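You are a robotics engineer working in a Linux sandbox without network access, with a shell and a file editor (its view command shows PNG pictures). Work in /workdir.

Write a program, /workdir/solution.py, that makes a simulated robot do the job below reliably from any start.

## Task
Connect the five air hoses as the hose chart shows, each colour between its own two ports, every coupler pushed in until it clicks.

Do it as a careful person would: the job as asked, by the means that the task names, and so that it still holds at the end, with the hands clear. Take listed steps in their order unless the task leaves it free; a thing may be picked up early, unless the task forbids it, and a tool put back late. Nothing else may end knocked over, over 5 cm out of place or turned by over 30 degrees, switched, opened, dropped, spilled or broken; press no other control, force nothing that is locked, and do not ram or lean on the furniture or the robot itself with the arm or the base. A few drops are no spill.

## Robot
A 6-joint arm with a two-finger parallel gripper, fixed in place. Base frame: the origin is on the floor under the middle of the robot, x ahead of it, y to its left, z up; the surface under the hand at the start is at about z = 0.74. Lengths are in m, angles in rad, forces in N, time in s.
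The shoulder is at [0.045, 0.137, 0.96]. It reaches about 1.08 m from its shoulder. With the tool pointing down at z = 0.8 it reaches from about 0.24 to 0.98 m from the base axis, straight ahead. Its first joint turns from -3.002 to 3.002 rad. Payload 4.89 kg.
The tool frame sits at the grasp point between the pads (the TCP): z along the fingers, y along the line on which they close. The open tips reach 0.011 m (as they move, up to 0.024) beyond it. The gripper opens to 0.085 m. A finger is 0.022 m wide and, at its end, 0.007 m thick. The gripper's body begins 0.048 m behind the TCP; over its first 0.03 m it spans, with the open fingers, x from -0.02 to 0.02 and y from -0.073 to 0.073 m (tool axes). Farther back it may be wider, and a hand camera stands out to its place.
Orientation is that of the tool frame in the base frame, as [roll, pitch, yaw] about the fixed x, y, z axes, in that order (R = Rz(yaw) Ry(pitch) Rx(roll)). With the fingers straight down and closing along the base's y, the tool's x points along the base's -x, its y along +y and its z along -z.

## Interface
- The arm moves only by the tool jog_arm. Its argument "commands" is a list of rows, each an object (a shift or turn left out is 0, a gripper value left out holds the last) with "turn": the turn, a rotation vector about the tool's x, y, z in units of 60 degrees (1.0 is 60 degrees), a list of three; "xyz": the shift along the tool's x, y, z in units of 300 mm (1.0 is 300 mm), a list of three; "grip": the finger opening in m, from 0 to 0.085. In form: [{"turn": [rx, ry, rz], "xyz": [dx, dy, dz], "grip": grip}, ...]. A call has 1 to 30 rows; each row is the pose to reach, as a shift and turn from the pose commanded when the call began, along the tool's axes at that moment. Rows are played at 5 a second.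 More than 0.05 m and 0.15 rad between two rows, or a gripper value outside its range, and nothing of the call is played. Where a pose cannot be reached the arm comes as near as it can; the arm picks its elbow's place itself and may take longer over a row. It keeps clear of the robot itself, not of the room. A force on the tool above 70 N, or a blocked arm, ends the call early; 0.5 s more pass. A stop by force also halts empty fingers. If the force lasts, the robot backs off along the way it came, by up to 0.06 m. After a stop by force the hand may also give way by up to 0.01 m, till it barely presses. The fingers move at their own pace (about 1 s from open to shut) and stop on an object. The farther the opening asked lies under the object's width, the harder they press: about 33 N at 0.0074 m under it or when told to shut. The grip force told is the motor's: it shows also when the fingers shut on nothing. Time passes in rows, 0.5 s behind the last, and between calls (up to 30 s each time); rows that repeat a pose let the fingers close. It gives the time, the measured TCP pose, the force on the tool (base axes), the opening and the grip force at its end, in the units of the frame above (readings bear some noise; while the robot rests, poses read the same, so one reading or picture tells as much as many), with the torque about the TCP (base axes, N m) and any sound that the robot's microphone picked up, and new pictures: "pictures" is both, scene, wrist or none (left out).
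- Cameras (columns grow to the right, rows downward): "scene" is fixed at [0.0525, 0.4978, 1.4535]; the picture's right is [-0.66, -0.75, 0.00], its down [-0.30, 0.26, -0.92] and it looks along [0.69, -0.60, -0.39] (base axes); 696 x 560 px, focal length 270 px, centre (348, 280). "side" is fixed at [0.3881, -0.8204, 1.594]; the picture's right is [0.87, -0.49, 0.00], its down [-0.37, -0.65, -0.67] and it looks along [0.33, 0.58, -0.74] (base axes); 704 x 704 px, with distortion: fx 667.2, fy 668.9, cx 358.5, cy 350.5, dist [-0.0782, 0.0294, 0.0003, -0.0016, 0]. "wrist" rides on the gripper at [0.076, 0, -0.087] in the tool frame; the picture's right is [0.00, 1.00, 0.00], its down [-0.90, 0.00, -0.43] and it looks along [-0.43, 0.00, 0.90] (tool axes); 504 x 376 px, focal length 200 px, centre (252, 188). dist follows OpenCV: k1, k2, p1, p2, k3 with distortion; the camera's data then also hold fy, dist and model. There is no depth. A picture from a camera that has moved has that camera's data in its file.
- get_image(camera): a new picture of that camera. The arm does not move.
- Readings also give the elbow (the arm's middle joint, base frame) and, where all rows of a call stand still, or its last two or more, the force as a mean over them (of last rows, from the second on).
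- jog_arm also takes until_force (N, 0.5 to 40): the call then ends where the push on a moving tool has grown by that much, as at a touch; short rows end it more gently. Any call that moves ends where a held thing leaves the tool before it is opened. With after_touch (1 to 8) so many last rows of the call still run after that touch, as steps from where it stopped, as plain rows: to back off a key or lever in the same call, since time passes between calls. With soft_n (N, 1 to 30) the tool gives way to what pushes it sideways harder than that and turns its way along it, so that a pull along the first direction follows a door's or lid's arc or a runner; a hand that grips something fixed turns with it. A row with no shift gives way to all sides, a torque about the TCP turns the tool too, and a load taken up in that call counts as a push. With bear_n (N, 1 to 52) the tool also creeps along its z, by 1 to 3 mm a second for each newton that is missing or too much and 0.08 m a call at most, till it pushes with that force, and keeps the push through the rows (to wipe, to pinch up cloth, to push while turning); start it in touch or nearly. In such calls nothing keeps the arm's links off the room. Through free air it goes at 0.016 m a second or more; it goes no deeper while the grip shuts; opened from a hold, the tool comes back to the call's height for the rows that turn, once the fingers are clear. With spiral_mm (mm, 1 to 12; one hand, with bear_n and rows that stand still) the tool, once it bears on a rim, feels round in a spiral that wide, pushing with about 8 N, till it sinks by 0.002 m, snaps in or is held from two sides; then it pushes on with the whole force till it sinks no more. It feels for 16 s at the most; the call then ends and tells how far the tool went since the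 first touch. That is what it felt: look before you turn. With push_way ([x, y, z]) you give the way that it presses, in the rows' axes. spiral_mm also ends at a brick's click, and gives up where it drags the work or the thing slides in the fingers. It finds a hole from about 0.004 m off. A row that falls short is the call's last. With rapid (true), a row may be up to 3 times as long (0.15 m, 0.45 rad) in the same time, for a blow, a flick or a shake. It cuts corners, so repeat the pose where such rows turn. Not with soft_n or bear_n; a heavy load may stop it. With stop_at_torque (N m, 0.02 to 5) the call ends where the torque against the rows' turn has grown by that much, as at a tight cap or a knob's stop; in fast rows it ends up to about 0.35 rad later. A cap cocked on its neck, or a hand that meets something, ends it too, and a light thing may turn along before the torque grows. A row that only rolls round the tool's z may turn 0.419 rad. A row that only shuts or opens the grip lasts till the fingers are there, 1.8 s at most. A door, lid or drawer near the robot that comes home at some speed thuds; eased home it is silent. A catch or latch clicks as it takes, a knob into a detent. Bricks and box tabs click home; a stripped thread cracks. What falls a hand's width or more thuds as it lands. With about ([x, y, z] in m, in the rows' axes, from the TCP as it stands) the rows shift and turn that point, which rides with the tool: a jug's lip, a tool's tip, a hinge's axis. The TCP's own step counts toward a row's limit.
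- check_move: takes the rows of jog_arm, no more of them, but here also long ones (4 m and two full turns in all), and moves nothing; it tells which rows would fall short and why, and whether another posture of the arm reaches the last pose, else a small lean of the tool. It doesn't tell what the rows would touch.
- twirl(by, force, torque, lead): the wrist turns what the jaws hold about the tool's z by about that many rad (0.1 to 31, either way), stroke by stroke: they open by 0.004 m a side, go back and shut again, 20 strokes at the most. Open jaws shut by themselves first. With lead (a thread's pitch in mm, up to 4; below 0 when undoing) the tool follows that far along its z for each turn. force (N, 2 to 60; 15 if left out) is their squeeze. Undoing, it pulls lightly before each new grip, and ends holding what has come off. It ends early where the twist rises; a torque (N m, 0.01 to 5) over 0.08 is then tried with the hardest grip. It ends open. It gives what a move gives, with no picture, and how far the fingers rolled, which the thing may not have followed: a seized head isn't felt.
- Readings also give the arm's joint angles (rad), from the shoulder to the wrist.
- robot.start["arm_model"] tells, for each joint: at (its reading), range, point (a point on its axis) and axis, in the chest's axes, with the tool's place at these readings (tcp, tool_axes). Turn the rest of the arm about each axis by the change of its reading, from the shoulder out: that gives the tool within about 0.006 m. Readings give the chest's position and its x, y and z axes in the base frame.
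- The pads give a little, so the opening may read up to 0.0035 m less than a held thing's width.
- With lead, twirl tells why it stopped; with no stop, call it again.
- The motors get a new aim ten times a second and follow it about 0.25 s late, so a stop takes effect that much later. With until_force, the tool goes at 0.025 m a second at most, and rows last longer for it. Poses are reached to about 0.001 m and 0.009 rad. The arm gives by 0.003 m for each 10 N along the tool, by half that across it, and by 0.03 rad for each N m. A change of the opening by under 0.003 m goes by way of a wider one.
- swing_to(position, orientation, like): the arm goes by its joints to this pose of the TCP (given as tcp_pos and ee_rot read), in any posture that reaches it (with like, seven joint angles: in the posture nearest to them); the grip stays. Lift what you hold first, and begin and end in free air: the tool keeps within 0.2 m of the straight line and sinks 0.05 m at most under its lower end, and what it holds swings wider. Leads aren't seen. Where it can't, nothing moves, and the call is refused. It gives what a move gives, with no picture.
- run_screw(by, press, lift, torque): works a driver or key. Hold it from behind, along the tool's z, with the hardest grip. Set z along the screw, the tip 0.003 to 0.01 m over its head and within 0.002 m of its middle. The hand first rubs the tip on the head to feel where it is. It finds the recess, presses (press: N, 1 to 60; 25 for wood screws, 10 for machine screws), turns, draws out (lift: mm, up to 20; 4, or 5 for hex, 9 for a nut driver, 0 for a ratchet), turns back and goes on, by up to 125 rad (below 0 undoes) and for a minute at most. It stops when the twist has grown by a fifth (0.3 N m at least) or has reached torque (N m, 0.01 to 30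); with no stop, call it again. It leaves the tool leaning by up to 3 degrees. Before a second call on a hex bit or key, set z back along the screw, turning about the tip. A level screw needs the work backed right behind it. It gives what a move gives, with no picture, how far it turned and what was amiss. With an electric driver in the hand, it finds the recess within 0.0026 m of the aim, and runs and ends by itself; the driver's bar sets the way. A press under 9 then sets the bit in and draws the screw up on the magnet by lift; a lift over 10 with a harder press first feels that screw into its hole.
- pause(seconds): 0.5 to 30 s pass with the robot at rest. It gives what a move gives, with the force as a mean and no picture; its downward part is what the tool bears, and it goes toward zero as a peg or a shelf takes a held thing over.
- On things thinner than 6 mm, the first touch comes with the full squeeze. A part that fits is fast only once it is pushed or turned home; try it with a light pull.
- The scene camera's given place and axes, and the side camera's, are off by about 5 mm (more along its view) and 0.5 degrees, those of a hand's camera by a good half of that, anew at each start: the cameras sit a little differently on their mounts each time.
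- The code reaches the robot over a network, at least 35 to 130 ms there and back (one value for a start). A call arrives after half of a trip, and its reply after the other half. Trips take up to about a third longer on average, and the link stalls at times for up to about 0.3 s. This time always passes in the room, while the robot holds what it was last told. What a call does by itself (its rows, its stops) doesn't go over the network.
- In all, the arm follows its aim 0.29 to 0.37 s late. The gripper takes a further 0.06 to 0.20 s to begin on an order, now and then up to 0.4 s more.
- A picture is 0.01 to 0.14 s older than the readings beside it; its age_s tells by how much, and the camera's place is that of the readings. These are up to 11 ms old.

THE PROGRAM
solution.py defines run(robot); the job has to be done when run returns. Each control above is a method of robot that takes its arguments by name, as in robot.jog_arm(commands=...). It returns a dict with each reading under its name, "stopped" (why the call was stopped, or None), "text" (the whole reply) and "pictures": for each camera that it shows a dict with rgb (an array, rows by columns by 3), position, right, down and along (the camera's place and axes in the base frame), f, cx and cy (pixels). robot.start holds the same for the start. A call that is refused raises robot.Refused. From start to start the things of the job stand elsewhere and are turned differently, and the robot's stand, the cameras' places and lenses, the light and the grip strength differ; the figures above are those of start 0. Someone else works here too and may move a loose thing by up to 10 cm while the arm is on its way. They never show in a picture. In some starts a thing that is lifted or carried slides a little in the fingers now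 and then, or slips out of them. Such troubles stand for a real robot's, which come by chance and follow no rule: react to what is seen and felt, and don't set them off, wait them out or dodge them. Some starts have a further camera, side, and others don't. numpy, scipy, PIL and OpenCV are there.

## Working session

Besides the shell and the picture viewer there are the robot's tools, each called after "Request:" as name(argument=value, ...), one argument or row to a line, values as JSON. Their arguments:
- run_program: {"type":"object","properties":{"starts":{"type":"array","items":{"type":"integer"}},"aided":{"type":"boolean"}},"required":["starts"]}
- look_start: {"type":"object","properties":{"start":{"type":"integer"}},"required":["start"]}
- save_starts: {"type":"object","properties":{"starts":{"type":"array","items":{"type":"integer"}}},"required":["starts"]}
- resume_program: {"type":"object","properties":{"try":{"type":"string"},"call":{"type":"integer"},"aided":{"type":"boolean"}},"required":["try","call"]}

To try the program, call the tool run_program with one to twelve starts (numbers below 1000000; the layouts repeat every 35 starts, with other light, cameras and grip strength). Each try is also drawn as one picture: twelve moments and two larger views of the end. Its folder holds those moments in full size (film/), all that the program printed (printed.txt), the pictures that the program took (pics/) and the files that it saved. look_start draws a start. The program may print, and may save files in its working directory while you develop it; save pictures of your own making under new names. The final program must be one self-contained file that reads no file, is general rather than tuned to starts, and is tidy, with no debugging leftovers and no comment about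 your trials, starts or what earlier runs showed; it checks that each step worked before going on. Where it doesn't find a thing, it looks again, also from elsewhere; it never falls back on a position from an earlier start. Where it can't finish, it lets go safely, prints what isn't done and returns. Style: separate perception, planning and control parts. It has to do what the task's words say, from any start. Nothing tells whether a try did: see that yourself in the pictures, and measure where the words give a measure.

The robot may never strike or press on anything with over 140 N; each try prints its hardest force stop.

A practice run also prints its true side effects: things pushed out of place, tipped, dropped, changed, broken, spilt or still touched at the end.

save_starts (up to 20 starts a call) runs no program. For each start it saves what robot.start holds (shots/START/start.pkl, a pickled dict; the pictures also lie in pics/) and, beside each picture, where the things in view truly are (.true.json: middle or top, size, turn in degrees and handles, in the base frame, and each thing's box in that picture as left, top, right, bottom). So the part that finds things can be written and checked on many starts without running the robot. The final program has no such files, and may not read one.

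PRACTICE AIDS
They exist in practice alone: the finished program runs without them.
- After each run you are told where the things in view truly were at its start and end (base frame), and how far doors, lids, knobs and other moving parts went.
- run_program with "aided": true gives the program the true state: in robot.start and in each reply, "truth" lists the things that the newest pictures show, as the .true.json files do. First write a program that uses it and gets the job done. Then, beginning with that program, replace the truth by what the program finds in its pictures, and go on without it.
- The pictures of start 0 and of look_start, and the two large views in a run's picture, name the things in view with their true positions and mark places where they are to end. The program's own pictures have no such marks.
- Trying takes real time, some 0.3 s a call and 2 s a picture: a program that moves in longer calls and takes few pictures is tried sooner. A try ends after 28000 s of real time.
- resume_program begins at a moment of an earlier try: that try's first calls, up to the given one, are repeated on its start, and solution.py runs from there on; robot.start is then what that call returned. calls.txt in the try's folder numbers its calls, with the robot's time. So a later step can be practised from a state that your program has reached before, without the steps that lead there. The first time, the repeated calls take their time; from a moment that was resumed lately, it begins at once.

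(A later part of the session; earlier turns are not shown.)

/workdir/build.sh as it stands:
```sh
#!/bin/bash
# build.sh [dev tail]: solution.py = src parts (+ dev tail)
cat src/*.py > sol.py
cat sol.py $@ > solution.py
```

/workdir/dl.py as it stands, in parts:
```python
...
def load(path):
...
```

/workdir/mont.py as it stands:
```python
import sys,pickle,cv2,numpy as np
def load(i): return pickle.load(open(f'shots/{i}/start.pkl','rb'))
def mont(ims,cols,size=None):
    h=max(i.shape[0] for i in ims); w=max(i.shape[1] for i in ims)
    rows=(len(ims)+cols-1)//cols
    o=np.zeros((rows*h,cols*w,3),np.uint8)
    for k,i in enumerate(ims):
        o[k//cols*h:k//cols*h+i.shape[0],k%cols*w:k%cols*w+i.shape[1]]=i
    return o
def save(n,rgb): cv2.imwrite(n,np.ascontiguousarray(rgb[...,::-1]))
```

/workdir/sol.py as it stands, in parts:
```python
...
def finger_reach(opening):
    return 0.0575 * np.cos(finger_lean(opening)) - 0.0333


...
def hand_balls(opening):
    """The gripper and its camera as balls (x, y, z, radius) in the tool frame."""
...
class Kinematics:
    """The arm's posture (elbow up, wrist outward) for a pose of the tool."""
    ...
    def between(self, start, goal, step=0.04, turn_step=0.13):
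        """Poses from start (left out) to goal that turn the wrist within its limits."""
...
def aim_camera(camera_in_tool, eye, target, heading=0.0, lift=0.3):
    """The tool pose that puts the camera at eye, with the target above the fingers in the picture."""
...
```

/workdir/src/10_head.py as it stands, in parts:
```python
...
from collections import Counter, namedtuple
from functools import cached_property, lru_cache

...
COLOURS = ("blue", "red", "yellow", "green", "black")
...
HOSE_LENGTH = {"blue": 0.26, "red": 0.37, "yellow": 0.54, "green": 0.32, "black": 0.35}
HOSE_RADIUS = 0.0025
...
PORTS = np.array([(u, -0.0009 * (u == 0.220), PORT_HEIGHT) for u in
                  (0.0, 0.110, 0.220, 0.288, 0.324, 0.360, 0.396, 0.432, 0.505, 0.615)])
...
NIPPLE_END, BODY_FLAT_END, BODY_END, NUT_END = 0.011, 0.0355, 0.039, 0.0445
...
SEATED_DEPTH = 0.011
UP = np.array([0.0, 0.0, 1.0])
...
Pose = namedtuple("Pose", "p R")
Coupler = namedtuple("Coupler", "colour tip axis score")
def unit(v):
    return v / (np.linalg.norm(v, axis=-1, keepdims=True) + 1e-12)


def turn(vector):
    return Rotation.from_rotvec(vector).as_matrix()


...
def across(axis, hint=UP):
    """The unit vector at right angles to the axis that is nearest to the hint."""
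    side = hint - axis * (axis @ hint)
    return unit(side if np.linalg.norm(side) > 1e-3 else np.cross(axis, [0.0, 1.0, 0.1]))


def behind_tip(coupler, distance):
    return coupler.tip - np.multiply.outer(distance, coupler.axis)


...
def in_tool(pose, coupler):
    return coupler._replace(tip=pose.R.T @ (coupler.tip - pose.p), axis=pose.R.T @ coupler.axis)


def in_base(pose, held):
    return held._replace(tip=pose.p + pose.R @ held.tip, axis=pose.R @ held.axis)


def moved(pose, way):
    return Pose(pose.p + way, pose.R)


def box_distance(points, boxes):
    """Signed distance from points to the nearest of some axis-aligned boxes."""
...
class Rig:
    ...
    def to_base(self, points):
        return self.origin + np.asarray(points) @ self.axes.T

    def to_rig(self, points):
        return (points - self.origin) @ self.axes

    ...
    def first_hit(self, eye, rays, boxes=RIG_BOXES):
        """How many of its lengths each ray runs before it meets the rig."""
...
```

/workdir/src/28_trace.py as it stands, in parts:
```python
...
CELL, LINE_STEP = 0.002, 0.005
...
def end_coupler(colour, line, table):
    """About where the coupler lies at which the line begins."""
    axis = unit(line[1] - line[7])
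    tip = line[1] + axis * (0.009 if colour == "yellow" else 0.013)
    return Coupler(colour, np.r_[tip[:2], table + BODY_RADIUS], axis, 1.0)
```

```bash
cd /workdir && cat > src/53_scene.py <<'E'
class Scene:
    """What is known of the table: the solid things, the hoses and which ports are taken."""

    def __init__(self, rig, chart, wiring):
        self.rig, self.chart, self.wiring = rig, chart, wiring
        self.seated, self.clouds = set(), {colour: np.zeros((0, 3)) for colour in COLOURS}

    def ends_in(self, colour):
        return [port for port in self.wiring[colour] if port in self.seated]

    def ends_out(self, colour):
        return [port for port in self.wiring[colour] if port not in self.seated]

    def seated_coupler(self, colour, port, lift=0.0):
        return Coupler(colour, self.rig.ports[port] + (lift - SEATED_DEPTH) * UP, -UP, 1.0)

    def nut(self, port):
        return self.rig.ports[port] + (NUT_END - SEATED_DEPTH) * UP

    def is_behind_row(self, points):
        return np.median(self.rig.to_rig(points)[..., 1]) > -0.02

    def is_caught(self, line):
        """Whether a lying hose runs under a corner of the chart."""
        return self.chart.distance(line).min() < 0.012 and ((line - self.chart.foot) @ self.chart.back).max() > 0.012

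    def distance(self, points):
        """The distance to the nearest solid thing."""
        posts = [PORTS[port][:, None] + [[-0.008, 0.008], [-0.008, 0.008], [0, 0.033]] for port in self.seated]
        return np.min([self.rig.distance(points), self.chart.distance(points),
                       box_distance(self.rig.to_rig(points), posts)], axis=0)

    def wall_distance(self, points):
        """The distance to the room that hoses rising from their ports may take up."""
        walls = [PORTS[port][:, None] + [[-0.015, 0.015], [-0.015, 0.015], [0, 0.08]] for port in self.seated]
        for colour in COLOURS:
            if not self.ends_out(colour):
                (first, last), length = PORTS[list(self.wiring[colour]), 0], HOSE_LENGTH[colour]
                rise = np.sqrt(max(2 * (length / np.pi) ** 2 - (last - first) ** 2 / 4, 0))
                sway = 0.035 + 0.6 * max(length - 0.4, 0)
                walls.append(np.array([(first - 0.025, last + 0.025), (-sway, sway + 0.04), (0.06, 0.115 + rise)]))
        return np.minimum(box_distance(self.rig.to_rig(points), walls), 1.0)

    def half_arch(self, port, spot):
        """About where a hose runs from its seated end down to a spot on the table."""
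        share = np.linspace(0, 1, 80)[:, None]
        rise = 0.07 * np.sin(np.pi * share) * (1 - share / 2)
        return self.nut(port) + (spot - self.nut(port)) * share ** 1.5 + rise * UP

    def hoses(self, without=None):
        """A search tree of the points of all unfinished hoses but one."""
        parts = [self.clouds[colour] for colour in COLOURS if colour != without and self.ends_out(colour)]
        points = np.concatenate([np.full((1, 3), 9.0)] + parts)
        return cKDTree(points[self.rig.distance(points) > 0.008])


E
cat > src/55_plan.py <<'E'
Grasp = namedtuple("Grasp", "cost coupler pose opening way_in")
Lay = namedtuple("Lay", "cost port out spot")
Tow = namedtuple("Tow", "cost colour point pose path")
Gaps = namedtuple("Gaps", "solid wall hose")

TRAVEL_OPENING, HOLD_OPENING, RELEASE_OPENING, TOW_OPENING = 0.028, 0.015, 0.024, 0.018
SLANTS = np.radians([50, 60, 40, 32])

# In the rig's frame: the line in front of the row from which ports are approached, the lane behind
# the row, and for hoses fetched from there, where the leading end is put and which way it points.
FRONT, LANE, ROW_END = 0.105, 0.11, -0.2
PARKING = (((-0.2, -0.09), (0, -1)), ((-0.24, 0.06), (-1, 0)), ((-0.23, 0.135), (-1, 0)))

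# Eye and target in the rig's frame, and the hand's heading.
CALIBRATION_VIEWS = (((0.11, -0.04, 0.22), (0.11, 0, 0.056), 0.0), ((0.25, 0, 0.22), (0.33, 0, 0.056), -1.5),
                     ((0.36, -0.13, 0.16), (0.36, 0, 0.056), 0.0), ((0.53, -0.03, 0.22), (0.53, 0, 0.056), 0.0),
                     ((0.44, 0, 0.22), (0.36, 0, 0.056), 1.3))


def grip_pose(coupler, side, slant, depth):
    """The tool pose that comes at the coupler from the side, at a slant, and leaves its nipple free.

    The pads' deepest corner passes the coupler's axis by depth.
    """
    axis = coupler.axis
    z, x = np.cos(slant) * axis - np.sin(slant) * side, np.sin(slant) * axis + np.cos(slant) * side
    corner = behind_tip(coupler, 0.0095 + 0.022 * np.sin(slant)) - depth * side
    return Pose(corner - finger_reach(HOLD_OPENING) * z + 0.011 * x, np.array([x, np.cross(z, x), z]).T)


def usual_hold(colour):
    """A coupler's pose in the tool frame under the best grip."""
    coupler = Coupler(colour, np.zeros(3), -UP, 1.0)
    return in_tool(grip_pose(coupler, across(UP), SLANTS[0], 0.009), coupler)


def upright_pose(held, tip, side, tilt=np.zeros(3)):
    """The tool pose that stands the held coupler at tip, with the hand to that side."""
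    hand_side = across(held.axis, np.array([0.0, 0.0, -1.0]))
    frame = np.array([held.axis, hand_side, np.cross(held.axis, hand_side)])
    R = turn(tilt) @ np.array([-UP, side, np.cross(-UP, side)]).T @ frame
    return Pose(tip - R @ held.tip, R)


def pinch_pose(point, way, pitch, roll):
    """The tool pose with the finger tips at the point's level, either side of a hose that runs that way."""
    R = np.array([way, np.cross(-UP, way), -UP]).T @ turn([0, pitch, 0]) @ turn([roll, 0, 0])
    corner = np.array([-0.011 * np.sign(pitch), 0, finger_reach(TOW_OPENING)])
    return Pose(point - R @ corner + abs(roll) * (TOW_OPENING / 2 + 0.0077) * UP, R)


def finger_tips(pose, opening):
    balls = hand_balls(opening)
    return pose.p + balls[balls[:, 3] == 0, :3] @ pose.R.T


class Planner:
    """Finds poses and ways for the hand that keep clear of the scene."""

    def __init__(self, kinematics, camera_in_tool, scene):
        self.kinematics, self.camera_in_tool, self.scene = kinematics, camera_in_tool, scene

    # ---- Free ways -------------------------------------------------------------------

    def room(self, poses, opening, hoses, held=None):
        """For each pose, the gaps to anything solid (-1 out of reach), to standing and to lying hoses."""
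        balls = hand_balls(opening)
        if held is not None:
            balls = np.r_[balls, np.c_[behind_tip(held, [0.003, 0.008, 0.018, 0.03]), [0.003, 0.003, 0.008, 0.008]]]
        joints = [self.kinematics.joints(pose) for pose in poses]
        gaps = np.full((3, len(poses)), -1.0)
        able = [i for i, found in enumerate(joints) if found is not None]
        if able:
            elbow, end, bend, centre = np.array([joints[i] for i in able]).transpose(1, 0, 2)
            links = np.stack([centre, bend, (bend + end) / 2, end, 0.75 * end + 0.25 * elbow], axis=1)
            points = np.concatenate([[poses[i].p + balls[:, :3] @ poses[i].R.T for i in able], links], axis=1)
            distances = np.array([np.minimum(self.scene.distance(points), points[..., 2] - self.scene.rig.table + 0.002),
                                  self.scene.wall_distance(points), hoses.query(points, distance_upper_bound=0.08)[0]])
            gaps[:, able] = (distances - np.r_[balls[:, 3], [0.055] * links.shape[1]]).min(axis=2)
        return Gaps(*gaps)

    def route(self, start, goal, opening, held=None, allowed=None):
        """The waypoints of the best way from start to goal, or None."""
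        back, hoses = self.scene.rig.back, self.scene.hoses(held and held.colour)
        end_gaps = np.clip(self.room([start, goal], opening, hoses, held)[:2], [[-0.003], [-0.2]], 0.02)

        def exits(pose):
            steps = [0.05 * UP, 0.12 * UP, 0.2 * UP, 0.3 * UP, -0.08 * pose.R[:, 2], -0.16 * pose.R[:, 2],
                     0.04 * UP - 0.06 * back, 0.12 * UP - 0.12 * back, 0.28 * UP - 0.12 * back]
            return [pose] + [moved(pose, step) for step in steps]

        @lru_cache(None)
        def leg(i, j):
            if i == j:
                return 0.0
            poses = self.kinematics.between(stops[i], stops[j], 0.012)
            gaps = self.room(poses, opening, hoses, held)
            away = np.linalg.norm([pose.p for pose in poses] - np.array([start.p, goal.p])[:, None], axis=2)
            margins = np.minimum(0.02, (end_gaps[..., None] - 0.002 + [[[0.12]], [[0.3]]] * away).min(axis=1))
            if np.any(gaps[:2] < margins) or (allowed and not all(map(allowed, poses))):
                return np.inf
            return length(i, j) + 3 * np.clip(0.015 - gaps.hose, 0, 0.04).sum()

        def length(i, j):
            return np.linalg.norm(stops[i].p - stops[j].p)

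        stops = exits(start) + exits(goal)
        last = len(stops) // 2
        best_cost, best = np.inf, None
        for least, i, j in sorted((length(0, i) + length(i, j) + length(j, last), i, j)
                                  for i in range(last) for j in range(last, len(stops))):
            if least > best_cost - 0.02:
                break
            cost = leg(0, i) + leg(j, last)
            if cost + length(i, j) < best_cost and cost + leg(i, j) < best_cost:
                best_cost, best = cost + leg(i, j), [stops[k] for k in (i, j) if k not in (0, last)] + [goal]
        return best

    def along(self, waypoints, step):
        return [pose for first, last in zip(waypoints, waypoints[1:])
                for pose in self.kinematics.between(first, last, step)]

    # ---- Places to look from ---------------------------------------------------------

    def first_clear(self, poses):
        gaps = np.min(self.room(poses, TRAVEL_OPENING, self.scene.hoses()), axis=0)
        return next((pose for pose, gap in zip(poses, gaps) if gap > 0.02), None)

    def view_pose(self, eye, target):
        """A clear pose that looks at the target from eye, or from nearer to the robot; or None."""
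        inward = unit((self.kinematics.shoulder - eye) * [1, 1, 0])
        return self.first_clear([aim_camera(self.camera_in_tool, eye + pull * inward, target)
                                 for pull in np.arange(0, 0.4, 0.02)])

    def survey_views(self, shift):
        """Poses high over the table that between them show all of it."""
        rig, columns = self.scene.rig, shift + np.array([-0.06, 0.28, 0.62])
        return [self.view_pose(rig.to_base((u, v, 0.43)), rig.to_base((u, aim, 0)))
                for v, aim, order in ((-0.2, -0.06, -1), (0.14, 0.04, 1)) for u in columns[::order]]

    def views_round(self, target, distance, count, twist):
        """Clear poses that see the target from well-spread sides."""
        ways = [UP] + [turn(UP * (around + twist)) @ [np.sin(lean), 0, np.cos(lean)]
                       for lean in (0.35, 0.62) for around in np.arange(12) * np.pi / 6]
        options = [(way, reach, heading) for way in ways for reach in (distance, distance + 0.08, distance + 0.16)
                   if self.scene.rig.first_hit(target + reach * way, -way[None])[0] > reach - 0.012
                   for heading in (0.0, -1.2, 1.2)]
        poses = [aim_camera(self.camera_in_tool, target + reach * way, target, heading)
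                 for way, reach, heading in options]
        gaps = np.min(self.room(poses, TRAVEL_OPENING, self.scene.hoses()), axis=0)
        options = [(way, 2.5 * reach + 0.1 * abs(heading), pose)
                   for (way, reach, heading), pose, gap in zip(options, poses, gaps) if gap > 0.02]
        chosen = []
        while options and len(chosen) < count:
            others = np.array([way for way, _, _ in chosen] or [UP])
            chosen.append(max(options, key=lambda e: np.linalg.norm(others - e[0], axis=1).min() - e[1]))
        chosen.sort(key=lambda e: np.arctan2(e[0][1], -e[0][0]))
        return [pose for _, _, pose in chosen]

    def port_views(self):
        """Low poses in front of the row that show the couplers in the ports from the side."""
        rig = self.scene.rig
        offsets = [reach * np.array([0, -np.cos(rise), np.sin(rise)])
                   for rise in (0.35, 0.5, 0.65, 0.8, 0.95) for reach in (0.22, 0.26, 0.3, 0.34)]
        return [self.first_clear([aim_camera(self.camera_in_tool, rig.to_base(target + offset), rig.to_base(target))
                                  for offset in offsets])
                for target in np.array([(u, 0, 0.075) for u in (0.04, 0.22, 0.39, 0.57)])]

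    # ---- Gripping a coupler ----------------------------------------------------------

    def grasps(self, coupler):
        """The ways to grip a coupler so that it can be plugged, the best first."""
        hoses, rated = self.scene.hoses(coupler.colour), []
        for grasp in sorted(self._grips_over_table(coupler), key=lambda option: option.cost):
            if rated and grasp.cost > min(other.cost for other in rated) + 0.15:
                break
            way_in = [moved(grasp.pose, step * grasp.way_in) for step in (0, 0.006, 0.015, 0.028, 0.045)]
            gaps = self.room(way_in, grasp.opening, hoses)
            if np.min(gaps[:2]) < 0.0015:
                continue
            shut, tips = self.room(way_in[:3], HOLD_OPENING, hoses), finger_tips(grasp.pose, grasp.opening)
            if shut.solid.min() > 0.001:
                pinch = min(hoses.query(tips)[0].min(), shut.hose[0] if shut.hose[0] > 0 else 1)
                cost = (grasp.cost + 60 * max(0.008 - self.scene.distance(tips).min(), 0)
                        + 500 * max(0.004 - pinch, 0) + 4 * np.clip(0.008 - gaps.hose, 0, 0.04).sum())
                rated.append(grasp._replace(cost=cost))
        return sorted(rated, key=lambda grasp: grasp.cost)

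    def _grips_over_table(self, coupler):
        rolls = np.radians(np.r_[-180:-20:10, -20:20:4, 20:180:10])
        for roll, slant, opening in product(rolls, SLANTS, (TRAVEL_OPENING, 0.022)):
            side = turn(coupler.axis * roll) @ across(coupler.axis)
            pose, balls = grip_pose(coupler, side, slant, 0.0), hand_balls(opening)
            spare = (pose.p[2] + balls[:, :3] @ pose.R[2] - balls[:, 3]).min() - self.scene.rig.table - 0.0012
            depth = min(0.009, spare / max(side[2], 0.01))
            if depth >= 0.0035 and pose.R[2, 2] < -0.3:
                cost = (0.5 * abs(slant - SLANTS[0]) + 0.3 * abs(pose.R[2, 1]) + 40 * (TRAVEL_OPENING - opening)
                        + 200 * max(0.006 - depth, 0) + 20 * (0.009 - depth))
                for way_in in (across(pose.R[:, 1]), -pose.R[:, 2]):
                    yield Grasp(cost, coupler, moved(pose, -depth * side), opening, way_in)

    # ---- Towing a lying hose ---------------------------------------------------------

    def tow(self, colour, line, costs, path_of):
        """The best pinch on the line whose path (by index and pose) is clear, or None."""
        hoses, options = self.scene.hoses(colour), []
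        for index in np.flatnonzero(np.isfinite(costs[12:-12]))[::2] + 12:
            point, way = np.r_[line[index, :2], self.scene.rig.table], unit(line[index - 3] - line[index + 3])
            tips = finger_tips(pinch_pose(point, way, 0, 0), TOW_OPENING)
            cost = (costs[index] + 150 * max(0.009 - hoses.query(tips)[0].min(), 0)
                    + 50 * max(0.012 - self.scene.distance(tips).min(), 0))
            options += [(cost + 0.5 * abs(pitch) + 4 * abs(roll) + 0.02 * (sign < 0), index, point, sign * way, pitch, roll)
                        for sign, pitch, roll in product((1, -1), (0, 0.25, -0.25, 0.5, -0.5), (0, 0.08, -0.08))]
        for cost, index, point, way, pitch, roll in sorted(options, key=lambda option: option[0]):
            pose = pinch_pose(point, way, pitch, roll)
            if np.min(self.room([pose, moved(pose, 0.05 * UP)], TOW_OPENING, hoses)[:2]) > 0.0015:
                path = path_of(index, pose)
                if np.min(self.room(self.along([pose] + path, 0.02), TOW_OPENING, hoses)[:2]) > 0.002:
                    return Tow(cost, colour, point, pose, path)
        return None

    def lead(self, colour, line, stops):
        """A tow that leads the end at which the line begins through stops: places and ways in the rig's frame."""
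        rig, stubs = self.scene.rig, LINE_STEP * np.arange(len(line))

        def path_of(index, pose):
            lift, heading = (0.03 + 0.6 * stubs[index]) * UP, unit(line[0] - line[index])
            path = [moved(pose, lift)]
            for place, way in stops:
                way = rig.axes[:, :2] @ way
                swing = turn(UP * np.arctan2(np.cross(heading, way)[2], heading @ way))
                end = rig.to_base((*place, HOSE_RADIUS))
                path.append(Pose(end + swing @ (pose.p - line[0]) + lift, swing @ pose.R))
            return path + [moved(path[-1], 0.005 * UP - lift)]

        return self.tow(colour, line, np.where(stubs < 0.6 * stubs[-1], 5 * stubs, np.inf), path_of)

    def fetch(self, colour, line, parking):
        """A tow along the lane behind the row and out past its end."""
        line = min(line, line[::-1], key=lambda way: self.scene.rig.to_rig(way[0])[0])
        u = self.scene.rig.to_rig(line[0])[0]
        lane = [((place, LANE), (-1, 0)) for place in (u - 0.06, ROW_END + 0.02) if ROW_END < place < u]
        return self.lead(colour, line, lane + [parking])

    def spread(self, colour, line):
        """A tow that brings one end to open table in front of the row."""
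        rig, hoses, tows = self.scene.rig, self.scene.hoses(colour), []
        for way in (line, line[::-1]):
            u, sign = rig.to_rig(way[0])[0], np.sign((way[0] - way[-1]) @ rig.along)
            places = [(np.clip(u + sign * on, -0.25, 0.8), v) for on in (0.04, 0.1) for v in (-0.14, -0.1, -0.18)]
            place = max(places, key=lambda place: min(hoses.query(rig.to_base((*place, 0)))[0], 0.05))
            tows.append(self.lead(colour, way, [(place, (sign, 0))]))
        return min(filter(None, tows), key=lambda tow: tow.cost, default=None)

    def free_from_chart(self, colour, line):
        """A low tow along the chart's foot to past its corner, and then away from it."""
        chart = self.scene.chart
        caught = line[chart.distance(line).argmin()]
        outward = chart.right * np.sign((caught - chart.foot) @ chart.right)

        def path_of(index, pose):
            slide = outward * (chart.HALF_WIDTH + 0.04 - (line[index] - chart.foot) @ outward)
            steps = [0.003 * UP, -0.015 * chart.back, slide, -0.07 * self.scene.rig.back]
            return [moved(pose, way) for way in np.cumsum(steps, axis=0)]

        in_front = (chart.foot - line) @ chart.back > 0.018
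        return self.tow(colour, line, np.where(in_front, 10 * np.linalg.norm(line - caught, axis=1), np.inf), path_of)

    # ---- Bringing a coupler to its port ----------------------------------------------

    def lay_at(self, colour, port, out):
        """The cost and place of laying a hose from a port along the front of the row, so far out."""
        rig, other = self.scene.rig, sum(self.scene.wiring[colour]) - port
        onward = rig.along * np.sign(other - port)
        spot = rig.to_base((PORTS[port, 0], -out, 0.003)) + 0.85 * HOSE_LENGTH[colour] * onward
        near = self.scene.hoses(colour).query([spot, spot - 0.025 * onward])[0].min()
        under_arch = self.scene.wall_distance(self.scene.nut(other) + 0.1 * UP) < 0
        return Lay(15 * max(0.035 - near, 0) + 3 * abs(out - FRONT) + 0.3 * under_arch, port, out, spot)

    def lay(self, coupler):
        """For a hose's first coupler: its port, chosen so that the hose trails toward the other."""
        first, last = self.scene.wiring[coupler.colour]
        heading = coupler.axis @ self.scene.rig.along
        ports = [port for port, sign in ((last, -1), (first, 1)) if sign * heading < 0.75]
        return min((self.lay_at(coupler.colour, port, out) for port in ports for out in (FRONT, 0.135, 0.165)),
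                   key=lambda lay: lay.cost)

    def above_port(self, held, port, height, out=0.0):
        """The pose with the held coupler upright so high over the port and so far in front of it."""
        rig, hoses = self.scene.rig, self.scene.hoses(held.colour)
        headings = np.radians([0, -10, 10, -20, 20])
        seats = [upright_pose(held, rig.ports[port] - SEATED_DEPTH * UP, turn(UP * heading) @ -rig.back)
                 for heading in headings]
        gaps = self.room(seats, RELEASE_OPENING, hoses).solid
        seat = seats[np.argmax(np.minimum(gaps, 0.003) - 0.004 * np.abs(headings))]
        return moved(seat, (SEATED_DEPTH + height) * UP - out * rig.back)

    def laying(self, held, lay, start):
        """Waypoints up from start till the hose hangs over its spot, and from there down to before the port."""
        rig, length = self.scene.rig, HOSE_LENGTH[held.colour]
        last = rig.ports[lay.port] + 0.025 * UP - lay.out * rig.back
        onward = rig.along * np.sign((lay.spot - last) @ rig.along)
        first = lay.spot - 0.115 * onward + (length - 0.055) * UP

        def leaning(tip, share=1.0):
            return upright_pose(held, tip, -rig.back, 0.7 * share * np.cross(UP, onward))

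        u, v, _ = rig.to_rig(in_base(start, held).tip)
        places = [(u, v)]
        if self.scene.is_behind_row(start.p) or u < 0:
            places += [(min(u, ROW_END), v), (min(u, ROW_END), -lay.out)]
        rising = [leaning(rig.to_base((*place, length + 0.04))) for place in places] + [leaning(first + 0.09 * UP)]
        falling = [leaning(last + (first - last) * [1 - np.sin(angle), 1 - np.sin(angle), np.cos(angle)], share)
                   for angle, share in zip(np.linspace(0, np.pi / 2, 7), (1, 1, 0.9, 0.7, 0.4, 0.15))]
        return [[pose for pose in poses if self.kinematics.joints(pose) is not None] for poses in (rising, falling)]

    def on_leash(self, held, start):
        """A test of poses: the held end stays near its hose's seated end, and in front of the row."""
        scene = self.scene
        anchor = scene.nut(scene.ends_in(held.colour)[0])

        def stretch(pose):
            return np.linalg.norm(behind_tip(in_base(pose, held), NUT_END) - anchor)

        longest = max(0.88 * HOSE_LENGTH[held.colour], stretch(start) + 0.012)
        return lambda pose: stretch(pose) < longest and not scene.is_behind_row(in_base(pose, held).tip)


E
sed -i 's/^from functools import cached_property, lru_cache/from functools import cached_property, lru_cache\nfrom itertools import product/' src/10_head.py
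./build.sh; cat > t12.py <<'E'
from dl import *
O=pickle.load(open('lines.pkl','rb')); np.set_printoptions(suppress=True)
for r,e in O.items():
    rig=e['rig']; sc=Scene(rig,e['chart'],dict(blue=(2,3),red=(1,4),yellow=(0,6),green=(5,8),black=(7,9))); sc.clouds=dict(e['cov'])
    P=Planner(Kinematics(e['start']),Pose(np.array([.076,0,-.087]),np.array([[0,1,0],[-.9,0,-.43],[-.43,0,.9]]).T),sc); o=[]; t=time.time()
    def f(T,L):
        if T is None: return 'NONE'
        i=np.linalg.norm(L-T.point,axis=1).argmin(); return f'{T.cost:.2f}/s{min(i,len(L)-i)*5}/l{np.degrees(np.arccos(-T.pose.R[2,2])):.0f}'
    for c in COLOURS:
        L=e['lines'][c]
        if sc.is_caught(L): T=P.free_from_chart(c,L); o.append('CAUGHT '+c+f(T,L)+f' d={np.linalg.norm(T.point-L[sc.chart.distance(L).argmin()]) if T else 0:.3f}')
    for c,pk in zip(('yellow','red','black'),PARKING): o.append(c[0]+f(P.fetch(c,e['lines'][c],pk),e['lines'][c]))
    for c in ('blue','green'):
        L=e['lines'][c]; g=[min([x.cost for x in P.grasps(end_coupler(c,l,rig.table))]+[9]) for l in (L,L[::-1])]
        o.append(c[:2]+str(np.round(g,1))+f(P.spread(c,L),L))
    print(r[5:],*o,f'{time.time()-t:.0f}s')
E
python3 t12.py
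```

```text
105 y0.30/s60/l0 r0.30/s65/l0 b0.30/s65/l0 bl[0.2 9. ]0.30/s60/l0 gr[0. 0.]0.30/s60/l0 2s
107 y0.30/s65/l0 r0.30/s60/l0 b0.30/s65/l0 bl[0. 9.]0.50/s105/l0 gr[0.  0.7]0.30/s60/l0 2s
110 CAUGHT black1.47/s200/l5 d=0.074 y0.30/s65/l0 r0.30/s65/l0 b0.30/s60/l0 bl[0.  0.2]0.30/s60/l0 gr[0. 0.]0.30/s60/l0 3s
111 y0.30/s60/l0 r0.30/s65/l0 b1.00/s205/l0 bl[0. 0.]0.30/s60/l0 gr[0. 9.]0.30/s60/l0 1s
112 y0.30/s60/l0 r0.30/s65/l0 b0.30/s65/l0 bl[0. 9.]0.35/s70/l0 gr[0.  0.2]0.30/s60/l0 2s
115 CAUGHT red1.07/s175/l14 d=0.064 y1.28/s175/l5 r0.30/s60/l0 b0.42/s65/l14 bl[0. 9.]0.30/s60/l0 gr[0. 9.]0.30/s60/l0 3s
117 y0.30/s60/l0 r0.30/s65/l0 b0.95/s190/l0 bl[0. 9.]0.30/s60/l0 gr[0.  0.5]0.30/s60/l0 2s
120 CAUGHT black1.08/s220/l14 d=0.073 y0.30/s65/l0 r0.30/s60/l0 b0.30/s65/l0 bl[0. 0.]0.30/s60/l0 gr[0. 0.]0.30/s60/l0 1s
132 y0.30/s65/l0 r0.30/s65/l0 b1.39/s60/l15 bl[0.5 9. ]0.30/s60/l0 gr[0. 0.]0.30/s60/l0 2s
135 y0.30/s60/l0 r0.30/s60/l0 b1.25/s60/l0 bl[0.  0.6]0.30/s60/l0 gr[9 9]0.79/s120/l0 5s
136 y0.30/s65/l0 r0.30/s65/l0 b0.35/s70/l0 bl[0.6 9. ]0.35/s70/l0 gr[0. 0.]0.30/s60/l0 2s
138 y0.30/s60/l0 r0.30/s65/l0 b0.79/s75/l0 bl[0.  0.9]0.30/s60/l0 gr[0. 0.]0.30/s60/l0 2s
1 y0.30/s60/l0 r0.30/s60/l0 b0.97/s60/l0 bl[0.  0.2]0.30/s60/l0 gr[0. 0.]0.30/s60/l0 1s
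11 y0.30/s60/l0 r0.30/s60/l0 b0.98/s175/l0 bl[0. 9.]0.30/s60/l0 gr[0. 0.]0.30/s60/l0 2s
13 y0.30/s60/l0 r0.30/s65/l0 b1.10/s105/l0 bl[0.  0.8]0.30/s60/l0 gr[0. 9.]0.30/s60/l0 2s
16 y0.30/s60/l0 r0.30/s60/l0 b0.30/s65/l0 bl[0.1 0.2]0.30/s60/l0 gr[0.  0.7]0.30/s60/l0 2s
3 y0.50/s100/l0 r0.30/s60/l0 b0.65/s135/l0 bl[0. 9.]0.30/s60/l0 gr[0. 0.]0.30/s60/l0 2s
4 y0.30/s65/l0 r1.26/s65/l0 b1.12/s70/l0 bl[1.1 0. ]0.30/s65/l0 gr[0. 0.]0.30/s60/l0 2s
8 y0.30/s65/l0 r0.30/s60/l0 b0.84/s165/l0 bl[0. 9.]0.30/s60/l0 gr[0. 0.]0.30/s60/l0 2s
9 y0.30/s65/l0 r0.61/s65/l0 b0.30/s65/l0 bl[0.  0.9]0.30/s60/l0 gr[0. 0.]0.30/s60/l0 2s
```

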